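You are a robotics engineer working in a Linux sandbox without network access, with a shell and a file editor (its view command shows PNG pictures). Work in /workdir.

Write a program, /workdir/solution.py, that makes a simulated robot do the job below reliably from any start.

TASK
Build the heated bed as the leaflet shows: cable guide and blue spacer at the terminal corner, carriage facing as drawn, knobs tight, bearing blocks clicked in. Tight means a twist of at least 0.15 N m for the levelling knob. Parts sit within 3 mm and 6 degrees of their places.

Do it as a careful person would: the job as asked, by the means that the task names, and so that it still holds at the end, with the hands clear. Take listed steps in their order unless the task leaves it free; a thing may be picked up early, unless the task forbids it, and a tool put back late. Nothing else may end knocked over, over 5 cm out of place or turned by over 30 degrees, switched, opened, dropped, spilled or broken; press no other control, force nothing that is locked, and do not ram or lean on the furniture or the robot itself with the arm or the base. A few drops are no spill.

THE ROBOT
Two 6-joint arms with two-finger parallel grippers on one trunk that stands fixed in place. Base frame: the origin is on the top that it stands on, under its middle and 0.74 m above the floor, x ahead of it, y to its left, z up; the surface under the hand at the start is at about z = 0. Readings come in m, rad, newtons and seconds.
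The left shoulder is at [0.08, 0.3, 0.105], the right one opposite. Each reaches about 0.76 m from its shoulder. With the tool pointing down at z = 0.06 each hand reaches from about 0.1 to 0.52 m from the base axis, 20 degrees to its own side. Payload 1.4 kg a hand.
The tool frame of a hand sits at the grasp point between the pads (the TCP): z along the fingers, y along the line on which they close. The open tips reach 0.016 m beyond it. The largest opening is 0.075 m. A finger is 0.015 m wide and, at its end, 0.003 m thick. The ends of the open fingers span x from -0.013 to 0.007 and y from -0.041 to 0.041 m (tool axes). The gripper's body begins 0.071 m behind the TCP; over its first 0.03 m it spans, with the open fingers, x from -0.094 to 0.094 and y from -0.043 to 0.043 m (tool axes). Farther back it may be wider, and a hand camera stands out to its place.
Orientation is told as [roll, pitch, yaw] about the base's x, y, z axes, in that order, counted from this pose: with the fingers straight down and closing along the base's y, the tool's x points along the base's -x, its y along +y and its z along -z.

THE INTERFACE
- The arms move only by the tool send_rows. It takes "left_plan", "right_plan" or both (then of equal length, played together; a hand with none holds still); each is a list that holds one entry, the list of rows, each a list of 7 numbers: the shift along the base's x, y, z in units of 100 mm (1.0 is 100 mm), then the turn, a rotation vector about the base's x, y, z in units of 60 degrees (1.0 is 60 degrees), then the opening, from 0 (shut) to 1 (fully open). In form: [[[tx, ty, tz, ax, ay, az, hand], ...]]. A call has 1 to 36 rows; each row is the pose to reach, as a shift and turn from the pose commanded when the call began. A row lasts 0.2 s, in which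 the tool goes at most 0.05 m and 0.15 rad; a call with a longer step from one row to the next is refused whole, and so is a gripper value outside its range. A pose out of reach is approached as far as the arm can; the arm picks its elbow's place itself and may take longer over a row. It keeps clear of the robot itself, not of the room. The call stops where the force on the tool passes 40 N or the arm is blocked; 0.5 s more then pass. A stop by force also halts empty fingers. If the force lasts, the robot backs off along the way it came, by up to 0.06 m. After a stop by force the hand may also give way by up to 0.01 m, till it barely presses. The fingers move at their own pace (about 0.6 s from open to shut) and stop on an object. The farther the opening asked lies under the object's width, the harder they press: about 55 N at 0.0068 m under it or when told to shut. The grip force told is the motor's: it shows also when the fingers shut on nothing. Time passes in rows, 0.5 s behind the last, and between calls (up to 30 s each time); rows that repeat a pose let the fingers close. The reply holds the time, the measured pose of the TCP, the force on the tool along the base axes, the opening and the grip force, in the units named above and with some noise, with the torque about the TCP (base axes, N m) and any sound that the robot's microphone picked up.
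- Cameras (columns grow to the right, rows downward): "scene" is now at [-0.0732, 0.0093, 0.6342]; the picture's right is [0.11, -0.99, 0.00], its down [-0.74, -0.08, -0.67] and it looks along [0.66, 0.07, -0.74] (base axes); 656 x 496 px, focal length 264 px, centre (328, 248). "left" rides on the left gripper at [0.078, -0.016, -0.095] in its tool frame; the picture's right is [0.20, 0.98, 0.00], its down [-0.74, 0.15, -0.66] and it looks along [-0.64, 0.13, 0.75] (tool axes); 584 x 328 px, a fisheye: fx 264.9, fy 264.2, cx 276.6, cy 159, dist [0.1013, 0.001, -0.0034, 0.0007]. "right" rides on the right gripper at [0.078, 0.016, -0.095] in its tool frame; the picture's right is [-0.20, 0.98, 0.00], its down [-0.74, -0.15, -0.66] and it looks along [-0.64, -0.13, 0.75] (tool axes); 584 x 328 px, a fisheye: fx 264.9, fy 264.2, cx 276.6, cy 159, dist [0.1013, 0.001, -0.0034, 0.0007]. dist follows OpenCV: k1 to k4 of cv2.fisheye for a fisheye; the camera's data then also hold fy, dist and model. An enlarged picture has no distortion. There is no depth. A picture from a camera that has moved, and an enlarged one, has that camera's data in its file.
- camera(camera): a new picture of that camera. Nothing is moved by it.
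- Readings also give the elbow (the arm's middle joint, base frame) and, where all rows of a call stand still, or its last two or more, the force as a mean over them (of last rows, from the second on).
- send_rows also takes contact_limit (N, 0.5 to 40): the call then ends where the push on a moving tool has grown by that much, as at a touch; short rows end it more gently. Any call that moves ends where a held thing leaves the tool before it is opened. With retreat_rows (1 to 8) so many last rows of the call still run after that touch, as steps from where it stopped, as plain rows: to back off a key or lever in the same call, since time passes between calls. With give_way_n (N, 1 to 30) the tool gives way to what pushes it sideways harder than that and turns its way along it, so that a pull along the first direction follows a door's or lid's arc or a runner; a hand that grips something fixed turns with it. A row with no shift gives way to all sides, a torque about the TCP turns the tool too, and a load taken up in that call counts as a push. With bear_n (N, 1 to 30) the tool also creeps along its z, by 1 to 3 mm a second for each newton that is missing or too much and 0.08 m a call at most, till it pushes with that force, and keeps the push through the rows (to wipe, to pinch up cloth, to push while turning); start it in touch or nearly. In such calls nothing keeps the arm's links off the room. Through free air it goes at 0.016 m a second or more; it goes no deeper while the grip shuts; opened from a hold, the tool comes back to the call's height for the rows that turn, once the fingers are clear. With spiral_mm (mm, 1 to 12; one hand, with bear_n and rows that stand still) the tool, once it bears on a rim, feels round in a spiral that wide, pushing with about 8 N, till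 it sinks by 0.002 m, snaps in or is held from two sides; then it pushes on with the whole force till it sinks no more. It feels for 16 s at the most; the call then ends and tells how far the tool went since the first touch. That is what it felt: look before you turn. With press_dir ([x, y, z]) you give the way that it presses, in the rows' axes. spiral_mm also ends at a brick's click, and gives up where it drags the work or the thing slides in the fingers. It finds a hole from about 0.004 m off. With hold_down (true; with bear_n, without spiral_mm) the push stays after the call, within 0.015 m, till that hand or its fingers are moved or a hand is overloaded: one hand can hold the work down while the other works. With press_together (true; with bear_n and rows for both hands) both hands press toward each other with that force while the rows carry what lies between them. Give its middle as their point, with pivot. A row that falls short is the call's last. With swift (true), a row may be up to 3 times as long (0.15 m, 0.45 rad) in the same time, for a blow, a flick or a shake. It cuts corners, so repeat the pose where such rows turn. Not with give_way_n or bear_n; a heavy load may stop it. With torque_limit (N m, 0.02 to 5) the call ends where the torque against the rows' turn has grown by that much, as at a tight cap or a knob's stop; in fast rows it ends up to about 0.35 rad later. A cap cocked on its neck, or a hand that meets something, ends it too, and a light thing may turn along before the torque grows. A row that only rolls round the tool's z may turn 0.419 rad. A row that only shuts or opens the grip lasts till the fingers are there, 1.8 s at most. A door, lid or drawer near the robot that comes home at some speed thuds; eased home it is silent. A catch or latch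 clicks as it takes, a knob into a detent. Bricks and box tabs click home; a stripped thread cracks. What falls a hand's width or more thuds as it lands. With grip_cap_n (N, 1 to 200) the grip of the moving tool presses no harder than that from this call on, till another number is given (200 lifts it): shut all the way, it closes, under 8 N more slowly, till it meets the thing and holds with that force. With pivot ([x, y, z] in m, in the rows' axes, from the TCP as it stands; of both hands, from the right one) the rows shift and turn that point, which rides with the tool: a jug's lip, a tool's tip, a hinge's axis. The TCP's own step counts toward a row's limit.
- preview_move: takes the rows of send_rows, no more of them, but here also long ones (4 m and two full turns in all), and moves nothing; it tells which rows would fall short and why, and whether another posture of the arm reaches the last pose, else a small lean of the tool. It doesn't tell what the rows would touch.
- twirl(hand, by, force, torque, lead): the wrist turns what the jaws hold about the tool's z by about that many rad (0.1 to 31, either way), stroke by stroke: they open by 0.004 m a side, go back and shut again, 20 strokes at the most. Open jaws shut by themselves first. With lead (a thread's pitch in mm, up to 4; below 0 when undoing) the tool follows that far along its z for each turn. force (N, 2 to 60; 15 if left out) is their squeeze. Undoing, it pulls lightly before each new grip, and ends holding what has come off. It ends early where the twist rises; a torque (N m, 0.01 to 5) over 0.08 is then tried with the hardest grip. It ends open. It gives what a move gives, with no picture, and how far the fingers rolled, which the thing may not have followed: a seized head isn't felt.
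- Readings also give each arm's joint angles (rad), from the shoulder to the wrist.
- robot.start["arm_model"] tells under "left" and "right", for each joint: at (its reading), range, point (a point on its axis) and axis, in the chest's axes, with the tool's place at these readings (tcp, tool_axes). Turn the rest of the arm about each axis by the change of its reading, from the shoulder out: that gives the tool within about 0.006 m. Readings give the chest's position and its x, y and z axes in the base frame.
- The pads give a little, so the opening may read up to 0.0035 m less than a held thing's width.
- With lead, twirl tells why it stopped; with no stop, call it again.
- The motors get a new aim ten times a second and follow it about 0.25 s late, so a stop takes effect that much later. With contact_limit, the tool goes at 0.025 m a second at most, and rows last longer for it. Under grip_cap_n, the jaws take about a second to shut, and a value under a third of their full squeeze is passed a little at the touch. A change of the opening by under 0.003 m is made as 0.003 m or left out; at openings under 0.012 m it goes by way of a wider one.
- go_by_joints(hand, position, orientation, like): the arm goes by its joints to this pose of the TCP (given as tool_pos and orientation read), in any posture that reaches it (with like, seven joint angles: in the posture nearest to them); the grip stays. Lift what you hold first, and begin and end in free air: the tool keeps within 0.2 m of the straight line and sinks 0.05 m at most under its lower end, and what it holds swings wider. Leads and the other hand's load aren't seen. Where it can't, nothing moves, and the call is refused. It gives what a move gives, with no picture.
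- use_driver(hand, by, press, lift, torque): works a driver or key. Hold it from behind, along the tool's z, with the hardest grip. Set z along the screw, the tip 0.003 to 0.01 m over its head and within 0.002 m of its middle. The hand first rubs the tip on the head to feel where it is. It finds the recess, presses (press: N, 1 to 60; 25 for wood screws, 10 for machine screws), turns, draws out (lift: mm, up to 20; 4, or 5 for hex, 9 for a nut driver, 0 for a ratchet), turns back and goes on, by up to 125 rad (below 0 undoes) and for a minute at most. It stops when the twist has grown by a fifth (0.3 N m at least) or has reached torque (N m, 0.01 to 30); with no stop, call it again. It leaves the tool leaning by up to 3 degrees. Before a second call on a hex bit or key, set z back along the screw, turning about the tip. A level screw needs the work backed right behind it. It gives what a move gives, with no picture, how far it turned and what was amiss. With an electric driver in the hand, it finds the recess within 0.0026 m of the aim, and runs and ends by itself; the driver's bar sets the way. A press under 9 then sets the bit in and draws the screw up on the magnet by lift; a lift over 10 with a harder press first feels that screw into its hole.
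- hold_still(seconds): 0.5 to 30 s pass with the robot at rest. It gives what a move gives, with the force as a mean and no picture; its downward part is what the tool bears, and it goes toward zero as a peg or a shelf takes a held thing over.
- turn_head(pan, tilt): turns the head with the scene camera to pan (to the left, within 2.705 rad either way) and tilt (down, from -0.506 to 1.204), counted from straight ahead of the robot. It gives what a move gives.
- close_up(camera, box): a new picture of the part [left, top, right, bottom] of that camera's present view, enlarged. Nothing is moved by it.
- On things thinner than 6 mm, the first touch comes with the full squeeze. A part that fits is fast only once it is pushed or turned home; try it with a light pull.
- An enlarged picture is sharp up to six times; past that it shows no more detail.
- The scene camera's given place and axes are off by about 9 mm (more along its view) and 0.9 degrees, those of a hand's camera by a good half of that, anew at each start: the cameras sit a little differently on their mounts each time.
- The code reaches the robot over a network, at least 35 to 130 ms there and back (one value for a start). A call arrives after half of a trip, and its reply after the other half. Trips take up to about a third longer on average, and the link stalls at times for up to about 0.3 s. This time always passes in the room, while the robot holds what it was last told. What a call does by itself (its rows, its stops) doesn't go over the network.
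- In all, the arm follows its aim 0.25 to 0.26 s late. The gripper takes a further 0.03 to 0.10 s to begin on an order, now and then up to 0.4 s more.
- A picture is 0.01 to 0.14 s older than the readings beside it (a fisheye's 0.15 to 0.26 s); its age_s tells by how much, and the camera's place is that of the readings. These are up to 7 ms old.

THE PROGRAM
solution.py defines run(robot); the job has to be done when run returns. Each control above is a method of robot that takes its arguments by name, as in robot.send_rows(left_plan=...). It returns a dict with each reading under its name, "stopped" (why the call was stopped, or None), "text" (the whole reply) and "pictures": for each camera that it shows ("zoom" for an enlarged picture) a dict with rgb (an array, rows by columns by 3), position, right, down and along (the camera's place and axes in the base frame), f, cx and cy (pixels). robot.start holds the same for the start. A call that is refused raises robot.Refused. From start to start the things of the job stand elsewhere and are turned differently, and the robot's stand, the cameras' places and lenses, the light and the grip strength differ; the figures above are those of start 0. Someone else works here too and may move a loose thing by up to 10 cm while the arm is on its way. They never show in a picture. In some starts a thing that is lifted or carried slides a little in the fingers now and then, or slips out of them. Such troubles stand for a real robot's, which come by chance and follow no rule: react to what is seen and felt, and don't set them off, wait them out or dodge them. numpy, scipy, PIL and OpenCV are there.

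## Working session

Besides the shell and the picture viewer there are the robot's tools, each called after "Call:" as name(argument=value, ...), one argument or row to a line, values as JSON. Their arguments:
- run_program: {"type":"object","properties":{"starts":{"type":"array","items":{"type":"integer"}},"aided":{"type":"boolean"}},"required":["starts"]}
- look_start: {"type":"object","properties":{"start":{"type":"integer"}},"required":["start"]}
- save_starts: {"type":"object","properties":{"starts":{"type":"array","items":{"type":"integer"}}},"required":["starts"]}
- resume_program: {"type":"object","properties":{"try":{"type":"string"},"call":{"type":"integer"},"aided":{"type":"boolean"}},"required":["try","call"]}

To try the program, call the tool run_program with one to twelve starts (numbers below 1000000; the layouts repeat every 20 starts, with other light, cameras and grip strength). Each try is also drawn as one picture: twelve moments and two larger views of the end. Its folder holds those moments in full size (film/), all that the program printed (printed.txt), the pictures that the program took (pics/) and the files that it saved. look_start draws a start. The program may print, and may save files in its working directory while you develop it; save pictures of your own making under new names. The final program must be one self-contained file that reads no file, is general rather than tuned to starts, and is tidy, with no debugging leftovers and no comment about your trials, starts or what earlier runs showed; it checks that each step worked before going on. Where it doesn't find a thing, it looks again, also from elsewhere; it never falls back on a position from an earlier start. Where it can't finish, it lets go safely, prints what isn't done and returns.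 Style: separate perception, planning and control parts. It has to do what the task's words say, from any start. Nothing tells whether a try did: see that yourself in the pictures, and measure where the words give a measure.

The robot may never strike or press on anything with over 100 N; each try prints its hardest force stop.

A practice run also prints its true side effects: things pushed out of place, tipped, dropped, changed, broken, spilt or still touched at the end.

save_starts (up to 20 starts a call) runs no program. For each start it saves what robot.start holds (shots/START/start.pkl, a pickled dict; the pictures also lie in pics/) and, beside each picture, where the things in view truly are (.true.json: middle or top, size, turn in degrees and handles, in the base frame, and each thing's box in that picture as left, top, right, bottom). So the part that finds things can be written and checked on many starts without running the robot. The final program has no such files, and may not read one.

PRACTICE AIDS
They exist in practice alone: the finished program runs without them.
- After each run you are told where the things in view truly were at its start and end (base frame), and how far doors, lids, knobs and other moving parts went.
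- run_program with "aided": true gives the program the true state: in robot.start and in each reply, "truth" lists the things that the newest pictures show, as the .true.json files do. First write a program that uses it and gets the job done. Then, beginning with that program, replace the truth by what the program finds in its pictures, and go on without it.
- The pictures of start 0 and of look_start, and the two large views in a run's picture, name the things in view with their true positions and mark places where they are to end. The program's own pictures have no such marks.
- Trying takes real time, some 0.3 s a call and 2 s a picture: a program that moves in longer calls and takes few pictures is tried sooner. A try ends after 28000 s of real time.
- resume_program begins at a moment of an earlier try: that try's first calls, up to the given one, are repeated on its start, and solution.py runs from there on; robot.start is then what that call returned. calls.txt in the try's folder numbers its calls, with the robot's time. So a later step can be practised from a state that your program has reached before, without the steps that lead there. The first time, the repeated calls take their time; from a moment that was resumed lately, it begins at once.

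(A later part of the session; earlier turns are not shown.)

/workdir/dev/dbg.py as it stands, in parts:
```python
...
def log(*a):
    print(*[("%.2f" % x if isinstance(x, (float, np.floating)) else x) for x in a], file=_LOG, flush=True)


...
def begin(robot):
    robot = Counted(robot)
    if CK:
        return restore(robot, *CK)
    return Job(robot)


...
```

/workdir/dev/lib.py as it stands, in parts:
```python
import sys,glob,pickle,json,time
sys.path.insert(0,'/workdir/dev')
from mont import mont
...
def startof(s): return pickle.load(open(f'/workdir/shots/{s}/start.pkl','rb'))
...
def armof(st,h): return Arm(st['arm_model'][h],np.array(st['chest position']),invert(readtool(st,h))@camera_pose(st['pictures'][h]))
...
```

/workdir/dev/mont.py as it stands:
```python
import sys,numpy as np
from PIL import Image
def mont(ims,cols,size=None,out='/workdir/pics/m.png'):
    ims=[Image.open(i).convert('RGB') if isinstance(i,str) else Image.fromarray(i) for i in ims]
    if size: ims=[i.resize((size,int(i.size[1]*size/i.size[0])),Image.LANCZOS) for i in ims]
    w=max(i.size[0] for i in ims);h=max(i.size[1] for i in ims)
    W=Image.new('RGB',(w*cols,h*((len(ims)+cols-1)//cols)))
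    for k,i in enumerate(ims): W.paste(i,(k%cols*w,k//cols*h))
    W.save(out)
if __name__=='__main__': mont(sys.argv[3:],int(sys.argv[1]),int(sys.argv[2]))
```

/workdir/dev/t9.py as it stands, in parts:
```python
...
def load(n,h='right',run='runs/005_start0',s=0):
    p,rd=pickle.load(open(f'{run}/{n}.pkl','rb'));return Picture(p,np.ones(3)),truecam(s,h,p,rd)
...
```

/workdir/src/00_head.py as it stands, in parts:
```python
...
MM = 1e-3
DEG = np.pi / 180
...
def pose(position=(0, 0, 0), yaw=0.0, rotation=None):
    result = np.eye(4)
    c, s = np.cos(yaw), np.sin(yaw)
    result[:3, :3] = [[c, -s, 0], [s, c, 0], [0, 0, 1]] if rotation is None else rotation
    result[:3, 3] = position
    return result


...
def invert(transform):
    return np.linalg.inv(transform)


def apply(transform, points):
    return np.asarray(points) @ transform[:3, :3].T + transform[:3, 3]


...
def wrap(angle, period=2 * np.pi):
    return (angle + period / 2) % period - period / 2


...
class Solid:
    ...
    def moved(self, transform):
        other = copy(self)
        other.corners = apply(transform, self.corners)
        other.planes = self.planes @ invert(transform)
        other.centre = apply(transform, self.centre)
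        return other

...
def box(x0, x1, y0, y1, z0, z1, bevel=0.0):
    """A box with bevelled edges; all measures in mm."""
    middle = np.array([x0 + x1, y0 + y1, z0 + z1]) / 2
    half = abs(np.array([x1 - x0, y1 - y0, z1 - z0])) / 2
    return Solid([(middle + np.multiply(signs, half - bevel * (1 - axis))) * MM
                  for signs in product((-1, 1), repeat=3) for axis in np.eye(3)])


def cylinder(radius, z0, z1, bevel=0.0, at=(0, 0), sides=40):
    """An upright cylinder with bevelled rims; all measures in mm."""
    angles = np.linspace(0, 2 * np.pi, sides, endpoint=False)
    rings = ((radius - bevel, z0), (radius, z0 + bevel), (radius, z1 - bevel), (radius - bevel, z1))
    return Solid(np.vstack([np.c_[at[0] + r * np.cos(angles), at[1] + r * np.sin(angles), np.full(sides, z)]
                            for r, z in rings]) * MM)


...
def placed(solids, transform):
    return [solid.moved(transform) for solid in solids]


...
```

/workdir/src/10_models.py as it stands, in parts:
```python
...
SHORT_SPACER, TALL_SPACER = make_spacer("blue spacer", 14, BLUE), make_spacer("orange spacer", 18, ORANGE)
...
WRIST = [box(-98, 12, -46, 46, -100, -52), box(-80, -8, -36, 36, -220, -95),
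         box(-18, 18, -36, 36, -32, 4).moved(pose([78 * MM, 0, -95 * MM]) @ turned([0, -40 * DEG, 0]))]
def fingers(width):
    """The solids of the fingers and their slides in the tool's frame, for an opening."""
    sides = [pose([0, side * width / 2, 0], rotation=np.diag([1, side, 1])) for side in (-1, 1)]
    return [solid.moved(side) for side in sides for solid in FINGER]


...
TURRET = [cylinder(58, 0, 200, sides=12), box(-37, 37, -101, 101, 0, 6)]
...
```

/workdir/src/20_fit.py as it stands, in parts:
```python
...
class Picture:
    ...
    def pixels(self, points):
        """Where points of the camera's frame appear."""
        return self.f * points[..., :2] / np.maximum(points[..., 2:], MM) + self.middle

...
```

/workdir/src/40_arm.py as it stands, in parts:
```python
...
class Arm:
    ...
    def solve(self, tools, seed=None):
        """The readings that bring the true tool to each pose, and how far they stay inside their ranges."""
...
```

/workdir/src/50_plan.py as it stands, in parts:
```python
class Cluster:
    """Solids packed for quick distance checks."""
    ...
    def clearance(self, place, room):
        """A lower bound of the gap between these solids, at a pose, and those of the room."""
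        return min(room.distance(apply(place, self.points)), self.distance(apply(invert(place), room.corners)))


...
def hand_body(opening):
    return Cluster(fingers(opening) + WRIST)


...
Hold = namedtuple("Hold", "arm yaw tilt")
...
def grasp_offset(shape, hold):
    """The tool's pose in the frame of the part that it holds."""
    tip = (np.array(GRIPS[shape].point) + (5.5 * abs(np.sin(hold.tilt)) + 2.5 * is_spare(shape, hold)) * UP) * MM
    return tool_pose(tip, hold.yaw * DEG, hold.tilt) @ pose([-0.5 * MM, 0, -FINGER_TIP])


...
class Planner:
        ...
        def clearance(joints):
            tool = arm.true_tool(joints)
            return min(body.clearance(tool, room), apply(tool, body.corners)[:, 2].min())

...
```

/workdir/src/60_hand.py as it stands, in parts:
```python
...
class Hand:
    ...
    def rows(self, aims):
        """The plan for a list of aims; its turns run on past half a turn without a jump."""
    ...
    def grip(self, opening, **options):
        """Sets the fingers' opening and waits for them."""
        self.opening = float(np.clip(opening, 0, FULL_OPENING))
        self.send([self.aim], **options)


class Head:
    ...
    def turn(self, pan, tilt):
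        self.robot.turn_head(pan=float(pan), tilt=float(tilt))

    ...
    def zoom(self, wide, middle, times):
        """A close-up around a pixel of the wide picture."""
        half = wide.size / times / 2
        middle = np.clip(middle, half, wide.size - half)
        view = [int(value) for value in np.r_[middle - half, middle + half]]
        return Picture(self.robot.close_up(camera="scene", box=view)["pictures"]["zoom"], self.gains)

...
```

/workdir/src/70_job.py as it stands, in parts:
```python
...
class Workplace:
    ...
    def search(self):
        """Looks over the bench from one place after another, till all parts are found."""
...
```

```bash
cd /workdir; n=$(grep -n "^  down" runs/043_start121/log.txt | sed -n 3p | cut -d: -f1); sed -n "$((n-16)),$((n+9))p" runs/043_start121/log.txt | cut -c1-200; echo; n=$(grep -n "^  down" runs/043_start130/log.txt | sed -n 4p | cut -d: -f1); sed -n "$((n-20)),$((n+12))p" runs/043_start130/log.txt | cut -c1-200
```

```text
   .242 t261.2 r n1 lag[ 0.3  1.   0.7 -0.4  0.5  0.2] at[278.3 129.4  55.5] y58.7 F[-2.9 -5.7  1.7] w15.0/4 Tz-0.05   
   .243 t262.0 r n1 lag[ 0.2  1.1  0.8 -0.4  0.4 -0.4] at[277.6 129.5  55.5] y58.9 F[-0.5 -1.3  3.8] w15.0/4 Tz-0.01   
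   .244 t262.8 r n1 lag[ 0.2  1.1  1.  -0.4  0.4 -0.4] at[277.7 129.6  55.5] y59.0 F[ 0.8 -0.2  3.7] w15.0/4 Tz-0.06   
   .245 t263.6 r n1 lag[ 0.2  1.3  0.7  0.4  0.4 -0.2] at[278.4 130.4  54.6] y59.2 F[1.5 2.4 4.8] w15.0/4 Tz-0.02   
   .246 t264.4 r n1 lag[ 0.1  1.2 -0.6  1.3  0.2  0.4] at[279.1 130.9  54.9] y59.0 F[-2.2 -5.2 -1.3] w15.0/3 Tz0.04   
   .247 t265.2 r n1 lag[ 0.2 -0.4 -0.2  1.7 -0.8  0.3] at[278.6 130.1  55.6] y58.9 F[1.9 4.1 0.4] w15.0/4 Tz-0.05   
   .248 t266.0 r n1 lag[ 0.2  0.8 -0.8  1.3 -0.5 -0.2] at[277.2 129.   54.9] y59.1 F[-0.1 -2.7 -0.2] w15.0/4 Tz-0.07   
   .249 t266.8 r n1 lag[ 0.1  0.8  0.  -0.   0.3  0.3] at[277.8 129.7  54.4] y59.0 F[ 0.2 -2.3  1. ] w15.0/5 Tz0.02   
   .250 t267.6 r n1 lag[ 0.1  1.1  0.6 -1.   0.3  0.3] at[277.8 129.7  54.2] y59.0 F[ 0.6 -0.3  2.8] w15.0/4 Tz0.01   
   .251 t268.4 r n1 lag[ 0.1  1.4  0.6 -0.8  0.3  0.3] at[278.4 130.6  52.9] y58.9 F[1.2 1.3 3.9] w15.4/5 Tz0.05   
   .252 t269.2 r n1 lag[ 0.2  1.1  0.8 -0.8 -0.6 -0. ] at[278.5 130.1  47.3] y59.2 F[1.  2.4 3.1] w15.0/5 Tz-0.05   
   .253 t270.0 r n1 lag[ 0.2  1.2  0.7 -0.6 -0.7  0.6] at[278.5 129.9  43.9] y59.2 F[-1.4 -4.5  2.8] w15.0/5 Tz0.00   
   .254 t270.8 r n1 lag[ 0.1  1.4  1.3 -1.2 -0.7  0.8] at[278.6 130.2  43.7] y59.2 F[2.  0.8 4.2] w15.0/5 Tz0.00   
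   .255 t271.6 r n1 lag[ 0.   1.5  0.9 -0.7 -0.9  0.5] at[278.2 129.9  39.2] y58.9 F[1.4 0.6 3.4] w15.0/5 Tz-0.02   
   .256 t272.5 r n1 lag[ 0.1  1.7  1.  -0.8 -0.8  0.5] at[278.2 129.8  37.6] y58.9 F[1.5 0.7 5.3] w15.0/6 Tz0.03   
   .257 t273.3 r n1 lag[ 0.1  2.   1.1 -1.1 -0.8 -0. ] at[278.2 129.4  36.6] y59.2 F[-0.6  1.3  5.8] w15.0/5 Tz-0.07   
  down [-0.68 -0.94 -9.66 -0.23  0.24 -0.21]
   .258 t274.1 r n1 lag[-0.1  0.2 -0.4  0.3 -0.3  0. ] at[278.6 130.1  37.9] y59.2 F[ 0.8  0.  -0.4] w15.0/5 Tz-0.02   
   .259 t274.9 r n1 lag[-0.1  0.2 -0.4  0.3 -0.3  0. ] at[278.5 130.   37.9] y59.2 F[1.6 3.3 1.3] w22.1/0 Tz-0.03   
   .260 t275.9 r n2 lag[-0.2 -1.4 -0.5  0.4 -0.2  0. ] at[278.3 129.6  73.8] y59.1 F[-2.6 -1.9 -2.5] w22.1/0 Tz-0.01   
   .261 t276.9 r n1 lag[-0.2 -1.2  0.5 -0.5 -0.2 -0.3] at[279.3 131.2  79.1] y59.2 F[-0.1 -0.6 -0.5] w22.1/0 Tz-0.04   
  fit heated bed ['d081'] [363.9 47.8 0.0 | -91.1 0.0] -> [364.3 47.7 0.9 | -91.1 0.5] 0.99 245 [0.25 0.1  0.19]
  fit heated bed ['d082', 'd083'] [364.3 47.7 0.9 | -91.1 0.5] -> [364.2 47.5 1.1 | -91.1 0.4] 0.99 473 [0.06 0.04 0.1 ]
  fit orange spacer ['d084'] [280.9 134.1 5.6 | -91.1 0.4] -> [280.3 133.4 6.5 | -91.1 1.7] 0.95 139 [0.05 0.04 0.11]
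  seat orange spacer 3 [ 0.67 -0.49  0.97  0.76  1.04 -0.  ] 0.95
CHECKPOINT orange spacer 3 calls 264 time 276.90 real 406

   .241 t220.7 r n1 lag[-0.2  0.9 -1.   1.   0.4  0.3] at[484.6 -16.5  57.8] y38.5 F[-2.3 -0.9 -0.1] w15.7/5 Tz-0.03   
  centred [ -0.63   0.48 -32.37]
   .242 t221.4 r n1 lag[ 0.2  0.7  0.4 -0.7  0.3  0.2] at[485.1 -16.3  56.2] y38.4 F[-1.8 -1.6  1.6] w15.7/4 Tz0.01   
   .243 t222.2 r n1 lag[ 0.1 -0.6  0.5 -0.6 -0.6  0.2] at[485.5 -15.7  55.9] y38.4 F[3.5 2.5 0.5] w15.7/4 Tz-0.03   
   .244 t222.9 r n1 lag[ 0.1 -0.6  0.5 -0.4 -0.7 -0.3] at[485.3 -15.5  54.8] y38.5 F[5.3 3.6 1.8] w15.7/5 Tz-0.02   
   .245 t223.7 r n1 lag[ 0.1 -0.6  0.6 -0.4 -0.7 -0.2] at[485.3 -15.6  54.4] y38.7 F[ 1.1  0.3 -0.1] w15.7/4 Tz-0.05   
   .246 t224.5 r n1 lag[ 0.2 -0.3  0.3  0.1 -0.6  0.4] at[485.2 -15.5  54.4] y38.7 F[1.9 1.  1.3] w15.7/5 Tz0.01   
   .247 t225.2 r n1 lag[ 0.1  1.1 -0.8  0.7 -0.6  0.3] at[484.6 -15.2  54.3] y38.6 F[ 0.3 -0.9 -0.3] w15.7/4 Tz0.05   
   .248 t226.0 r n1 lag[ 0.1  1.3 -0.9  1.  -0.6  0.3] at[484.5 -15.3  54.1] y38.6 F[0.8 0.6 1. ] w15.7/4 Tz0.01   
   .249 t226.8 r n1 lag[ 0.1  1.3 -0.7  0.9 -0.7  0.3] at[484.5 -15.1  53.9] y38.6 F[-3.7 -3.7  1.1] w15.7/5 Tz0.03   
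   .250 t227.5 r n1 lag[-0.3  1.3  0.2  0.9 -0.6  0.3] at[484.5 -15.4  53.6] y38.6 F[-2.5 -0.5  3.2] w15.7/4 Tz-0.02   
   .251 t228.3 r n1 lag[-0.2  1.4  0.1 -0.2 -0.3 -0.2] at[484.8 -15.6  52.9] y38.7 F[-5.9 -3.   0.8] w15.7/5 Tz-0.05   
   .252 t229.1 r n1 lag[ 0.1  1.6  0.6 -0.5  0.5  0.2] at[486.8 -14.5  52.4] y38.5 F[-0.6 -1.   3.9] w15.7/4 Tz0.05   
   .253 t229.8 r n1 lag[ 0.   1.8  0.8 -0.3  0.5 -0.3] at[487.  -13.4  51.5] y38.6 F[-1.3 -1.   4. ] w15.7/5 Tz0.02   
   .254 t230.6 r n1 lag[ 0.1  1.9  1.   1.1  0.6 -0.3] at[487.9 -12.8  50.7] y38.6 F[3.  2.6 5.4] w15.7/5 Tz0.02   
   .255 t231.3 r n1 lag[ 0.1  2.1  1.   1.8  0.6 -0.3] at[488.2 -12.6  49.7] y38.6 F[-0.5 -0.5  3.7] w15.7/5 Tz0.01   
   .256 t232.1 r n1 lag[ 0.1  2.3  1.1  2.4  0.7 -0.2] at[488.5 -12.4  49. ] y38.6 F[1.4 1.1 5. ] w15.7/5 Tz0.01   
   .257 t232.9 r n1 lag[0.  2.5 1.4 2.7 0.6 0.4] at[488.6 -12.4  48.6] y38.6 F[-1.  -0.9  4.1] w15.7/4 Tz0.06   
   .258 t233.7 r n1 lag[0.  2.5 1.  3.7 0.5 0.5] at[487.6 -13.4  43.3] y38.6 F[ 0.1 -0.6  5.1] w15.7/4 Tz0.08   
   .259 t234.4 r n1 lag[ 0.1  2.6  1.5  3.7 -0.5  0.5] at[487.7 -13.2  43.6] y38.6 F[3.  1.6 7.4] w15.7/4 Tz0.05   
  down [ -3.59  -2.8  -18.13  -0.53   0.81  -0.06]
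   .260 t235.4 r n2 lag[-0.1  0.3 -0.3  0.1 -0.4  0. ] at[488.5 -12.9  45.7] y38.6 F[5.2 3.2 2.4] w15.7/4 Tz-0.04   
   .261 t236.3 r n1 lag[-0.1  0.2 -0.1 -0.1 -0.3  0.1] at[488.9 -12.6  45.8] y38.6 F[4.1 2.8 1.6] w21.6/0 Tz0.02   
   .262 t237.3 r n2 lag[-0.1 -0.7 -1.8  1.3 -0.3  0.1] at[487.8 -13.3  80.2] y38.6 F[-1.6 -1.3 -2.9] w21.6/0 Tz0.03   
   .263 t238.2 r n1 lag[-0.  -0.8 -1.6  1.1 -0.2  0.1] at[488.8 -12.5  84.5] y38.6 F[-0.2  0.1 -2.5] w21.6/0 Tz0.03   
  fit heated bed ['d087'] [394.8 61.8 0.0 | -81.1 0.0] -> [395.0 61.3 1.7 | -81.1 0.5] 1.00 209 [0.07 0.12 0.31]
  fit heated bed ['d088', 'd089'] [395.0 61.3 1.7 | -81.1 0.5] -> [395.0 61.2 1.9 | -81.1 0.4] 0.98 431 [0.04 0.07 0.15]
  fit orange spacer ['d090'] [492.1 -9.6 6.0 | -81.1 0.4] -> [492.1 -9.6 6.0 | -81.1 0.4] 0.00 0 [1. 1. 2.]
  fit orange spacer ['d091'] [492.1 -9.6 9.0 | -81.1 0.4] -> [492.1 -9.6 9.0 | -81.1 0.4] 0.00 0 [3. 3. 4.]
  fit orange spacer ['d092'] [492.0 -9.7 22.5 | -81.1 0.4] -> [493.6 -9.3 25.8 | -80.8 8.2] 0.27 48 [0.22 0.49 0.16]
  fit orange spacer ['d093'] [491.9 -9.8 36.0 | -81.1 0.4] -> [493.9 -8.6 32.0 | -80.1 15.4] 0.66 83 [0.1  0.23 0.11]
  seat orange spacer 1 [ -0.87   2.07  25.98 -12.19 -10.11   0.01] 0.66
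TROUBLE install the orange spacer 1 sits too high 
```

```bash
cd /workdir; cat > dev/x19.py <<'EOF'


def run(robot):
    job = begin(robot)
    out = []
    foot = job.hands[0].arm.foot
    room = Cluster(placed(TURRET[:1], pose(foot)))
    for hand in job.hands:
        for tilt in (-35, -24, 0, 28, 42, 50, 60):
            for yaw in range(-180, 180, 15):
                hold = Hold(hand.arm, 0, tilt * DEG)
                radii = np.arange(130, 59, -5)
                tools = [pose(foot + r * MM * np.array([np.cos(26 * DEG), np.sin(26 * DEG), 0]), yaw * DEG) @ grasp_offset(SHORT_SPACER, hold) for r in radii]
                joints, slack = hand.arm.solve(tools)
                ok = slack > 0.03
                if not ok[radii <= 90].any():
                    continue
                joints, radii, tools = joints[ok], radii[ok], np.array(tools)[ok]
                ahead = np.r_[joints[0][0], hand.arm.home[1:5], joints[0][5]]
                try:
                    text = robot.preview_move(**hand.rows([*np.linspace(hand.aim, ahead, 4)[1:], *joints]))["text"]
                except robot.Refused as e:
                    log(hand.side, tilt, yaw, "refused", str(e)[:80]); continue
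                short = re.search(r"fall short: row ([\d, ]+)", text)
                bad = [k - 4 for k in map(int, re.findall(r"\d+", short[1])) if k > 3] if short else []
                good = [k for k in range(len(radii)) if k not in bad]
                k = good[-1] if good else None
                log(hand.side[0], tilt, yaw, "ik", radii[0], radii[-1], "least", k is not None and radii[k], "model", k is not None and round(hand_body(30 * MM).clearance(tools[k], room) / MM), "|", text[:260].replace("\n", " ") if len(out) % 25 == 0 else "")
                out.append(1)
    print(len(out))
EOF
python3 dev/build.py dev/x19.py
```

```text
2395 lines
```

Call:
run_program(
  starts=[134],
)

```text
start 134: the program ran to its end; ended at 18 s after 111 calls; force stops 0; side effects: none; picture: runs/046_start134/film.png
truly, at the start (base frame, m): heated bed middle [0.333, 0.039, 0.017], turned -16.0 degrees; cable guide middle [0.312, -0.164, 0.009], turned 113.0 degrees; short spacer middle [0.131, -0.265, 0.007], turned -172.0 degrees; tall spacer middle [0.113, -0.088, 0.009], turned -93.0 degrees; tall spacer middle [0.415, -0.15, 0.009], turned -59.0 degrees; tall spacer middle [0.219, -0.284, 0.009], turned 22.0 degrees; bed carriage middle [0.269, 0.34, 0.014], turned 23.0 degrees; levelling knob middle [0.31, -0.349, 0.007], turned -16.0 degrees; levelling knob middle [0.513, -0.049, 0.007], turned -3.0 degrees; levelling knob middle [0.375, -0.262, 0.007], turned -95.0 degrees; levelling knob middle [0.462, -0.422, 0.007], turned 98.0 degrees; bearing block middle [0.617, -0.171, 0.013], turned -42.0 degrees; bearing block middle [0.574, -0.275, 0.013], turned 155.0 degrees; bearing block middle [0.525, -0.352, 0.013], turned -30.0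 degrees; leaflet middle [0.648, 0.094, 0.133], turned -90.0 degrees
truly, at the end (base frame, m): heated bed middle [0.333, 0.039, 0.017], turned -16.0 degrees; cable guide middle [0.312, -0.164, 0.009], turned 113.0 degrees; short spacer middle [0.131, -0.265, 0.007], turned -172.0 degrees; tall spacer middle [0.113, -0.088, 0.009], turned -93.0 degrees; tall spacer middle [0.415, -0.15, 0.009], turned -59.0 degrees; tall spacer middle [0.219, -0.284, 0.009], turned 22.0 degrees; bed carriage middle [0.269, 0.34, 0.014], turned 23.0 degrees; levelling knob middle [0.31, -0.349, 0.007], turned -16.0 degrees; levelling knob middle [0.513, -0.049, 0.007], turned -3.0 degrees; levelling knob middle [0.375, -0.262, 0.007], turned -95.0 degrees; levelling knob middle [0.462, -0.422, 0.007], turned 98.0 degrees; bearing block middle [0.617, -0.171, 0.013], turned -42.0 degrees; bearing block middle [0.574, -0.275, 0.013], turned 155.0 degrees; bearing block middle [0.525, -0.352, 0.013], turned -30.0 degrees; leaflet middle [0.648, 0.094, 0.133], turned -90.0 degrees
111
```

```bash
cd /workdir; cut -c1-330 runs/046_start134/log.txt | awk '{print}' | sed 's/ik //; s/least//; s/model//' | awk -F'|' '{printf "%s; ", $1; if (length($2)>3) printf "\n<%s>\n", $2}' | cut -c1-1500
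```

```text
r -35 -180 130 60  False  False ; 
< right hand would fall short: row 3, 4, 5, 6, 7, 8, 9, 10, 11, 12, 13, 14, 15, 16, 17, 18 (row 3: the arm would meet the robot's body; short by 0.107 m and 0.489 rad; no clear posture reaches the last pose from here)>
r -35 -135 130 60  False  False ; r -35 -120 130 60  False  False ; r -35 -105 130 60  False  False ; r -35 -90 130 60  False  False ; r -35 -75 130 60  120  16 ; r -35 -60 130 60  100  6 ; r -35 -45 130 60  75  -21 ; r -35 -30 130 60  60  -36 ; r -35 -15 130 60  60  -31 ; r -35 0 130 60  65  -18 ; r -35 15 130 60  75  -3 ; r -35 30 130 60  85  6 ; r -35 45 130 60  90  9 ; r -35 60 130 60  90  0 ; r -35 75 130 60  100  3 ; r -35 90 130 60  115  17 ; r -35 105 130 60  125  31 ; r -35 120 130 60  False  False ; r -35 135 130 60  False  False ; r -35 150 130 60  False  False ; r -35 165 130 60  False  False ; r -24 -180 130 60  False  False ; r -24 -135 130 60  False  False ; r -24 -120 130 60  False  False ; r -24 -105 130 60  False  False ; 
< right hand would fall short: row 4, 5, 6, 7, 8, 9, 10, 11, 12, 13, 14, 15, 16, 17, 18 (row 4: the arm would meet the robot's body; short by 0.039 m and 0.052 rad; no clear posture reaches the last pose from here)>
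r -24 -90 130 60  False  False ; r -24 -75 130 60  130  26 ; r -24 -60 130 60  115  17 ; r -24 -45 130 60  95  -2 ; r -24 -30 130 60  65  -39 ; r -24 -15 130 60  60  -53 ; r -24 0 130 60  75  -38 ; r -24 15 130 60  95  -15 ; r -24 30 130 60  110  0 ; r -24 45 130 60  115  1 ; r -24 60 130 60  115  -5 ; r -24 75 130 60  110  -5 ; r -24 90 130 60  110  5 ; r -24 105 130 60  120  26 ; r -24 120 130 60  False  False ; r -24 135 130 60  False  False ; r -24 150 130 60  False  False ; r -24 165 130 60  False  False ; r 0 -180 65 65  False  False ; r 0 -120 80 60  False  False ; r 0 -105 130 60  False  False ; r 0 -90 130 60  False  False ; r 0 -75 130 60  False  False ; r 0 -60 130 60  130  25 ; r 0 -45 130 60  125  21 ; 
< right hand would fall short: row 6, 7, 8, 9, 10, 11, 12, 13, 14, 15, 16, 17, 18 (row 6: the arm would meet the robot's body; short by 0.007 m and 0.0 rad; no clear posture reaches the last pose from here)>
r 0 -30 130 60  115  2 ; r 0 -15 130 60  95  -30 ; r 0 0 130 60  115  -42 ; r 0 15 130 60  False  False ; r 0 30 130 60  False  False ; r 0 45 130 60  False  False ; r 0 60 130 60  False  False ; r 0 75 130 60  120  -1 ; r 0 90 130 60  120  16 ; r 0 105 130 60  125  21 ; r 0 120 130 60  130  25 ; r 0 135 130 60  False  False ; r 0 150 130 60  False  False ; r 0 165 100 60  False  False ; r 28 -45 130 65  False  False ; r 28 -30 130 60  False  False ; r 28 -15 130 60  130  -7 ; r 28 0 130 60  130  -36 ; r 28 15 130 60  False  False ; r 28 30 130 60  False  False ; r 28 45 130 60  False  False ; r 28 60 130 60  False  False ; r 28 75 130 60  False  False ; r 28 90 130 60  False  False ; r 28 105 130 75  False  False ; 
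< right hand would fall short: row 4, 5, 6, 7, 8, 9, 10, 11, 12, 13, 14, 15 (row 4: the arm would meet the robot's body; short by 0.006 m and 0.017 rad; no clear posture reaches the last pose from here)>
r 42 -15 130 90  False  False ; r 42 0 130 90  False  False ; r 42 60 130 90  False  False ; l 28 -120 130 85  False  False ; l 28 -105 130 60  False  False ; l 28 -90 130 60  False  False ; l 28 -75 130 60  False  False ; l 28 -60 130 60  False  False ; l 28 -45 130 85  False  False ; l 42 -135 130 60  90  1 ; l 42 -120 130 60  100  0 ; l 42 -105 130 60  115  6 ; l 42 -90 130 60  False  False ; l 42 -75 130 60  False  False ; l 42 -60 130 60  False  False ; l 42 -45 130 60  False  False ; l 42 -30 130 60  False  False ; l 50 -135 130 60  85  13 ; l 50 -120 130 60  95  11 ; l 50 -105 130 60  100  6 ; l 50 -90 130 60  115  12 ; l 50 -75 130 60  130  22 ; l 50 -60 130 60  False  False ; l 50 -45 130 60  False  False ; l 50 -30 130 60  False  False ; 
< left hand would fall short: row 3, 4, 5, 6, 7, 8, 9, 10, 11, 12, 13, 14, 15, 16, 17, 18 (row 3: the arm would meet the robot's body; short by 0.024 m and 0.035 rad; no clear posture reaches the last pose from here)>
l 60 -150 105 60  70  11 ; l 60 -135 130 60  80  17 ; l 60 -120 130 60  90  22 ; l 60 -105 130 60  100  21 ; l 60 -90 130 60  110  22 ; l 60 -75 130 60  125  20 ; l 60 -60 130 60  False  False ; l 60 -45 130 60  False  False ; l 60 -30 130 60  False  False ; l 60 -15 130 80  False  False ; 
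```

```bash
cd /workdir; cat > dev/x19.py <<'EOF'


def run(robot):
    job = begin(robot)
    out = []
    for hand in job.hands:
        hand.grip(30 * MM)
    wide = job.head.wide()
    for hand, pan in zip(job.hands, (-0.6, 0.6)):
        job.head.turn(pan, 0.8)
        wide = job.head.wide()
        close = job.head.zoom(wide, wide.pixels(apply(invert(wide.read_pose), apply(hand.tool, np.array([0.02, 0, -0.08])))), 4)
        pickle.dump((close, hand.tool, hand.arm.read_mount), open(hand.side + ".pkl", "wb")) if 0 else pickle.dump((close.rgb, close.f, close.middle, close.read_pose, hand.tool, hand.arm.read_mount), open(hand.side + ".pkl", "wb"))
    for hand, other in ((0, 0), (1, 0), (1, 1)):
        foot, hand = job.hands[other].arm.foot, job.hands[hand]
        for bearing in (26, -20) if other == 0 else (-26,):
          for tilt in (-35, -24, -12, 0, 42, 50):
            for yaw in range(-180, 180, 15):
                hold = Hold(hand.arm, 0, tilt * DEG)
                radii = np.arange(170, 54, -5)
                tools = [pose(foot + r * MM * np.array([np.cos(bearing * DEG), np.sin(bearing * DEG), 0]), yaw * DEG) @ grasp_offset(SHORT_SPACER, hold) for r in radii]
                joints, slack = hand.arm.solve(tools)
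                ok = slack > 0.03
                if not ok[radii <= 110].any() or abs(wrap(yaw - bearing, 360)) > 115 and foot is hand.arm.foot:
                    continue
                joints, radii, tools = joints[ok], radii[ok], np.array(tools)[ok]
                ahead = np.r_[joints[0][0], hand.arm.home[1:5], joints[0][5]]
                try:
                    text = robot.preview_move(**hand.rows([*np.linspace(hand.aim, ahead, 4)[1:], *joints]))["text"]
                except robot.Refused as e:
                    continue
                short = re.search(r"fall short: row ([\d, ]+)", text)
                bad = [k - 4 for k in map(int, re.findall(r"\d+", short[1])) if k > 3] if short else []
                out.append((hand.side, other, bearing, tilt, yaw, radii, tools, bad, text))
    pickle.dump(out, open("guard.pkl", "wb"))
    print(len(out))
EOF
python3 dev/build.py dev/x19.py
```

```text
2401 lines
```

Call:
run_program(
  starts=[0],
)

```text
start 0: the program ran to its end; ended at 28 s after 252 calls; force stops 0; side effects: none; picture: runs/047_start0/film.png
truly, at the start (base frame, m): heated bed middle [0.337, 0.079, 0.017], turned -98.0 degrees; cable guide middle [0.261, -0.076, 0.009], turned -102.0 degrees; short spacer middle [0.184, -0.162, 0.007], turned -26.0 degrees; tall spacer middle [0.236, -0.205, 0.009], turned 34.0 degrees; tall spacer middle [0.212, -0.121, 0.009], turned -67.0 degrees; tall spacer middle [0.301, -0.198, 0.009], turned 10.0 degrees; bed carriage middle [0.301, 0.373, 0.014], turned 91.0 degrees; levelling knob middle [0.306, -0.289, 0.007], turned -72.0 degrees; levelling knob middle [0.456, -0.113, 0.007], turned -100.0 degrees; levelling knob middle [0.389, -0.098, 0.007], turned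 -151.0 degrees; levelling knob middle [0.384, -0.204, 0.007], turned 29.0 degrees; bearing block middle [0.496, -0.182, 0.013], turned 165.0 degrees; bearing block middle [0.563, -0.173, 0.013], turned 79.0 degrees; bearing block middle [0.61, -0.293, 0.013], turned 43.0 degrees; leaflet middle [0.619, 0.09, 0.133], turned -90.0 degrees
truly, at the end (base frame, m): heated bed middle [0.337, 0.079, 0.017], turned -98.0 degrees; cable guide middle [0.261, -0.076, 0.009], turned -102.0 degrees; short spacer middle [0.184, -0.162, 0.007], turned -26.0 degrees; tall spacer middle [0.236, -0.205, 0.009], turned 34.0 degrees; tall spacer middle [0.212, -0.121, 0.009], turned -67.0 degrees; tall spacer middle [0.301, -0.198, 0.009], turned 10.0 degrees; bed carriage middle [0.301, 0.373, 0.014], turned 91.0 degrees; levelling knob middle [0.306, -0.289, 0.007], turned -72.0 degrees; levelling knob middle [0.456, -0.113, 0.007], turned -100.0 degrees; levelling knob middle [0.389, -0.098, 0.007], turned -151.0 degrees; levelling knob middle [0.384, -0.204, 0.007], turned 29.0 degrees; bearing block middle [0.496, -0.182, 0.013], turned 165.0 degrees; bearing block middle [0.563, -0.173, 0.013], turned 79.0 degrees; bearing block middle [0.61, -0.293, 0.013], turned 43.0 degrees; leaflet middle [0.619, 0.09, 0.133], turned -90.0 degrees
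243
```

```bash
cd /workdir; cat > dev/t24.py <<'EOF'
import sys; sys.path.insert(0,'/workdir/dev')
from lib import *
from PIL import Image
ims=[]
for side in ('right','left'):
    rgb,f,mid,cam,tool,mount=pickle.load(open('runs/047_start0/%s.pkl'%side,'rb'))
    im=rgb.clip(0,255).astype('u1').copy()
    for s in placed(fingers(30*MM)+WRIST,invert(cam)@tool):
        px=f*s.corners[:,:2]/s.corners[:,2:]+mid
        cv2.polylines(im,[cv2.convexHull(px.astype('f4')).round().astype('i4')],True,(255,0,255),1)
    ims.append(im)
Image.fromarray(np.hstack(ims)).save('pics/m.png')
G=pickle.load(open('runs/047_start0/guard.pkl','rb'))
for g in G:
    if g[3] in(-35,) and g[0]=='right' and g[2]==26: print(g[:5],''.join('x' if k in g[7] else '.' for k in range(len(g[5]))),g[5][0],g[5][-1])
print(set(re.sub(r'[\d.]+,? ?','',g[8])[:200] for g in G))
EOF
python3 dev/t24.py
```

```text
('right', 0, 26, -35, -75) ................xxxxxxxx 170 55
('right', 0, 26, -35, -60) ....................xxxx 170 55
('right', 0, 26, -35, -45) ........................ 170 55
('right', 0, 26, -35, -30) ........................ 170 55
('right', 0, 26, -35, -15) ........................ 170 55
('right', 0, 26, -35, 0) ......................xx 170 55
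('right', 0, 26, -35, 15) ....................xxxx 170 55
('right', 0, 26, -35, 30) ..................xxxxxx 170 55
('right', 0, 26, -35, 45) .................xxxxxxx 170 55
('right', 0, 26, -35, 60) .................xxxxxxx 170 55
('right', 0, 26, -35, 75) ................xxxxxxxx 170 55
('right', 0, 26, -35, 90) ...............xxxxxxxxx 170 55
('right', 0, 26, -35, 105) ..............xxxxxxxxxx 170 55
('right', 0, 26, -35, 120) ...........xxxxxxxxxxxxx 170 55
('right', 0, 26, -35, 135) ......xxxxxxxxxxxxxxxxxx 170 55
{"right hand would fall short: row (row : the arm would meet the robot's body; short by m and rad; no clear posture reaches the last pose from here; it does with the tool turned by [] rad about the base", "left hand would fall short: row (row : the arm would meet the robot's body; short by m and rad; no clear posture reaches the last pose from here; it does with the tool turned by [--] rad about the bas", "right hand would fall short: row (row : the arm would meet the robot's body; short by m and rad; no clear posture reaches the last pose from here; it does with the tool turned by [--] rad about the ba", 'left hand would fall short: row (row : the arm would meet the other arm; short by m and rad; no clear posture reaches the last pose from here; it does with the tool turned by [--] rad about the base a', "left hand would fall short: row (row : the arm would meet the robot's body; short by m and rad; no clear posture reaches the last pose from here; it does with the tool turned by [-] rad about the base", 'every row is in reach', "left hand would fall short: row (row : the arm would meet the robot's body; short by m and rad; no clear posture reaches the last pose from here; it does with the tool turned by [] rad about the base ", 'left hand would fall short: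 row (row : the arm would meet the other arm; short by m and rad; no clear posture reaches the last pose from here)', "right hand would fall short: row (row : the arm would meet the robot's body; short by m and rad; no clear posture reaches the last pose from here)", 'left hand would fall short: row (row : the arm would meet the other arm; short by m and rad; no clear posture reaches the last pose from here; it does with the tool turned by [-] rad about the base ax', "left hand would fall short: row (row : the arm would meet the robot's body; short by m and rad; no clear posture reaches the last pose from here)", "right hand would fall short: row (row : the arm would meet the robot's body; short by m and rad; no clear posture reaches the last pose from here; it does with the tool turned by [-] rad about the bas"}
```

View /workdir/pics/m.png

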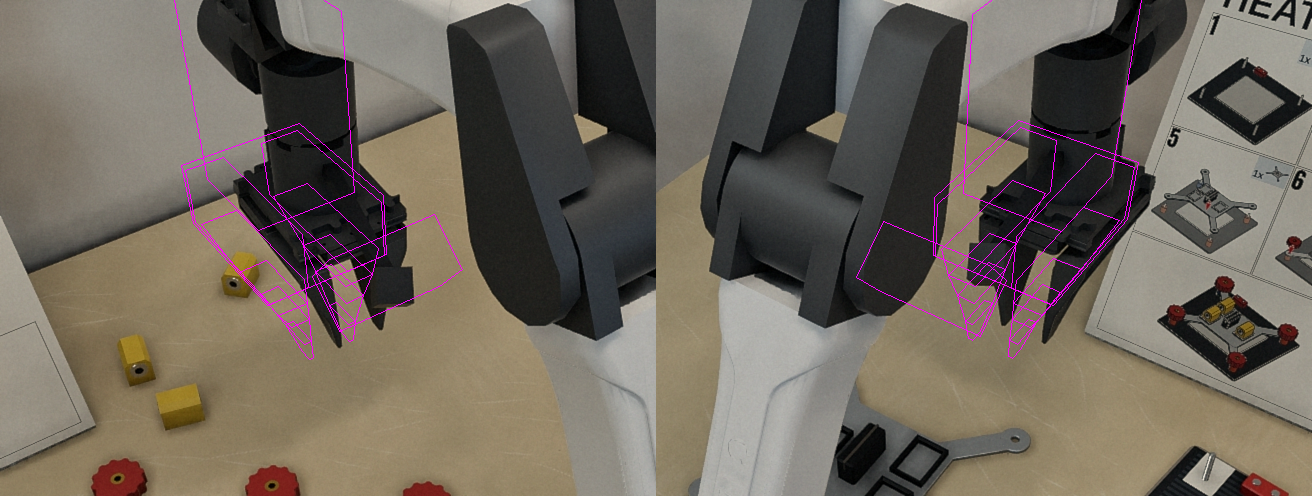

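```bash
cd /workdir; cat > dev/t25.py <<'EOF'
import sys; sys.path.insert(0,'/workdir/dev')
from lib import *
st=startof(0);arms={h:armof(st,h) for h in ('right','left')}
print(arms['right'].points.round(3),arms['right'].read_mount.round(3))
G=pickle.load(open('runs/047_start0/guard.pkl','rb'))
rows=[]
for side,other,bearing,tilt,yaw,radii,tools,bad,text in G:
    if not bad or min(bad)==0 or 'other arm' in text and side=='left' and other==1: 
        if not bad: rows.append((side,other,bearing,tilt,yaw,radii[-1],tools[-1],False))
        continue
    k=min(bad);t=tools[k].copy();t[:3,3]=(tools[k][:3,3]+tools[k-1][:3,3])/2
    rows.append((side,other,bearing,tilt,yaw,radii[k]+2.5,t,True))
def parts(side,cam):
    return dict(fing=Cluster(fingers(30*MM)),body=Cluster(WRIST[:1]),wrist=Cluster(WRIST[1:2]),cam=Cluster([cam.moved(arms[side].read_mount)]))
def table(cam,tur):
    P={s:parts(s,cam) for s in arms};out=[]
    rooms=[Cluster(placed(tur,pose(arms[h].foot))) for h in ('right','left')]
    for side,other,bearing,tilt,yaw,r,t,edge in rows:
        out.append([c.clearance(t,rooms[other])/MM for c in P[side].values()])
    return np.array(out)
if __name__=='__main__':
    T=table(box(-14,14,-14,14,-28,0),[cylinder(45,0,150,sides=24)])
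    for r,c in zip(rows,T):
        if r[2]==26 and (r[0]=='right' or r[1]==0): print(r[0][0],r[3],r[4],r[5],'edge' if r[7] else 'free',c.round())
EOF
python3 dev/t25.py
```

```text
[[ 0.06 -0.3   0.06]
 [ 0.08 -0.3   0.1 ]
 [ 0.2  -0.3   0.34]
 [ 0.45 -0.3   0.36]
 [ 0.49 -0.3   0.29]
 [ 0.45 -0.3   0.25]] [[-0.2  -0.74 -0.64  0.08]
 [ 0.98 -0.15 -0.13  0.02]
 [ 0.   -0.66  0.75 -0.1 ]
 [ 0.    0.    0.    1.  ]]
r -35 -75 92.5 edge [ 3.  1. 31. 44.]
r -35 -60 72.5 edge [ 0. -1. 39. 29.]
r -35 -45 55 free [-8.  3. 45. 11.]
r -35 -30 55 free [-7. 15. 57.  7.]
r -35 -15 55 free [-4. 27. 67.  3.]
r -35 0 62.5 edge [ 8. 40. 82.  7.]
r -35 15 72.5 edge [21. 56. 97. 10.]
r -35 30 82.5 edge [ 27.  67. 107.  20.]
r -35 45 87.5 edge [ 28.  67. 108.  23.]
r -35 60 87.5 edge [23. 57. 99. 17.]
r -35 75 92.5 edge [24. 48. 90. 12.]
r -35 90 97.5 edge [30. 38. 80. 14.]
r -35 105 102.5 edge [30. 29. 66. 21.]
r -35 120 117.5 edge [31. 29. 58. 39.]
r -35 135 142.5 edge [46. 43. 54. 63.]
r -24 -75 107.5 edge [16. 14. 31. 53.]
r -24 -60 92.5 edge [ 9.  7. 37. 45.]
r -24 -45 77.5 edge [ 7.  6. 42. 29.]
r -24 -30 57.5 edge [-5.  4. 41.  5.]
r -24 -15 57.5 edge [-2. 16. 51. -3.]
r -24 0 72.5 edge [15. 38. 73. -2.]
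r -24 15 92.5 edge [35. 64. 98.  6.]
r -24 30 107.5 edge [ 48.  79. 114.  13.]
r -24 45 112.5 edge [ 48.  79. 113.  17.]
r -24 60 112.5 edge [ 38.  67. 104.  12.]
r -24 75 107.5 edge [35. 50. 87.  8.]
r -24 90 97.5 edge [29. 28. 64.  8.]
r -24 105 97.5 edge [18. 17. 48. 19.]
r -24 120 117.5 edge [29. 27. 42. 45.]
r -24 135 142.5 edge [46. 44. 54. 70.]
r -12 -75 107.5 edge [17. 15. 25. 58.]
r -12 -60 102.5 edge [14. 12. 27. 50.]
r -12 -45 92.5 edge [10.  8. 30. 39.]
r -12 -30 82.5 edge [10.  9. 39. 23.]
r -12 -15 67.5 edge [ 8.  9. 38.  0.]
r -12 0 87.5 edge [27. 37. 65. -1.]
r -12 15 117.5 edge [ 62.  73. 101.   2.]
r -12 30 137.5 edge [ 83.  92. 123.  10.]
r -12 45 137.5 edge [ 76.  87. 117.   8.]
r -12 60 132.5 edge [ 58.  71. 100.   6.]
r -12 75 112.5 edge [37. 41. 67.  4.]
r -12 90 87.5 edge [ 9.  8. 34.  5.]
r -12 105 92.5 edge [ 6.  5. 25. 21.]
r -12 120 112.5 edge [23. 21. 31. 47.]
r -12 135 137.5 edge [41. 39. 49. 71.]
r 0 -75 112.5 edge [23. 21. 29. 72.]
r 0 -60 107.5 edge [19. 17. 26. 59.]
r 0 -45 107.5 edge [18. 16. 27. 51.]
r 0 -30 97.5 edge [12. 11. 24. 33.]
r 0 -15 87.5 edge [11. 11. 30. 13.]
r 0 0 112.5 edge [45. 45. 65. 10.]
r 0 15 142.5 edge [ 83.  83. 103.   3.]
r 0 30 162.5 edge [105. 105. 125.   9.]
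r 0 45 162.5 edge [ 97.  97. 117.   9.]
r 0 60 147.5 edge [66. 66. 86.  6.]
r 0 75 117.5 edge [35. 30. 42. 12.]
r 0 90 97.5 edge [ 9.  7. 20. 19.]
r 0 105 102.5 edge [13. 11. 21. 36.]
r 0 120 107.5 edge [18. 16. 26. 50.]
r 0 135 117.5 edge [23. 21. 30. 65.]
r 42 -30 127.5 edge [17. 15. 25. 63.]
r 42 -15 167.5 edge [34. 31. 29. 65.]
r 42 60 157.5 edge [20. 16.  9. 11.]
r 42 75 127.5 edge [ 7.  6. 15. 28.]
l -35 45 105 free [ 37.  84. 124.  34.]
l -24 45 117.5 edge [ 52.  84. 118.  27.]
l 42 -135 92.5 edge [ 11.  15.  46. 156.]
l 42 -120 97.5 edge [  9.   9.  41. 146.]
l 42 -105 107.5 edge [  9.  11.  35. 132.]
l 42 -90 112.5 edge [ 11.  15.  33. 109.]
l 42 -75 117.5 edge [21. 24. 34. 97.]
l 42 -60 117.5 edge [27. 26. 36. 78.]
l 42 -45 147.5 edge [49. 48. 58. 70.]
l 50 -135 72.5 edge [ 13.  13.  43. 156.]
l 50 -120 77.5 edge [  8.   8.  40. 149.]
l 50 -105 87.5 edge [  6.   6.  36. 140.]
l 50 -90 102.5 edge [ 12.  13.  34. 124.]
l 50 -75 107.5 edge [14. 16. 31. 98.]
l 50 -60 117.5 edge [24. 26. 36. 77.]
l 50 -45 127.5 edge [32. 30. 39. 62.]
l 50 -30 162.5 edge [46. 44. 53. 61.]
```

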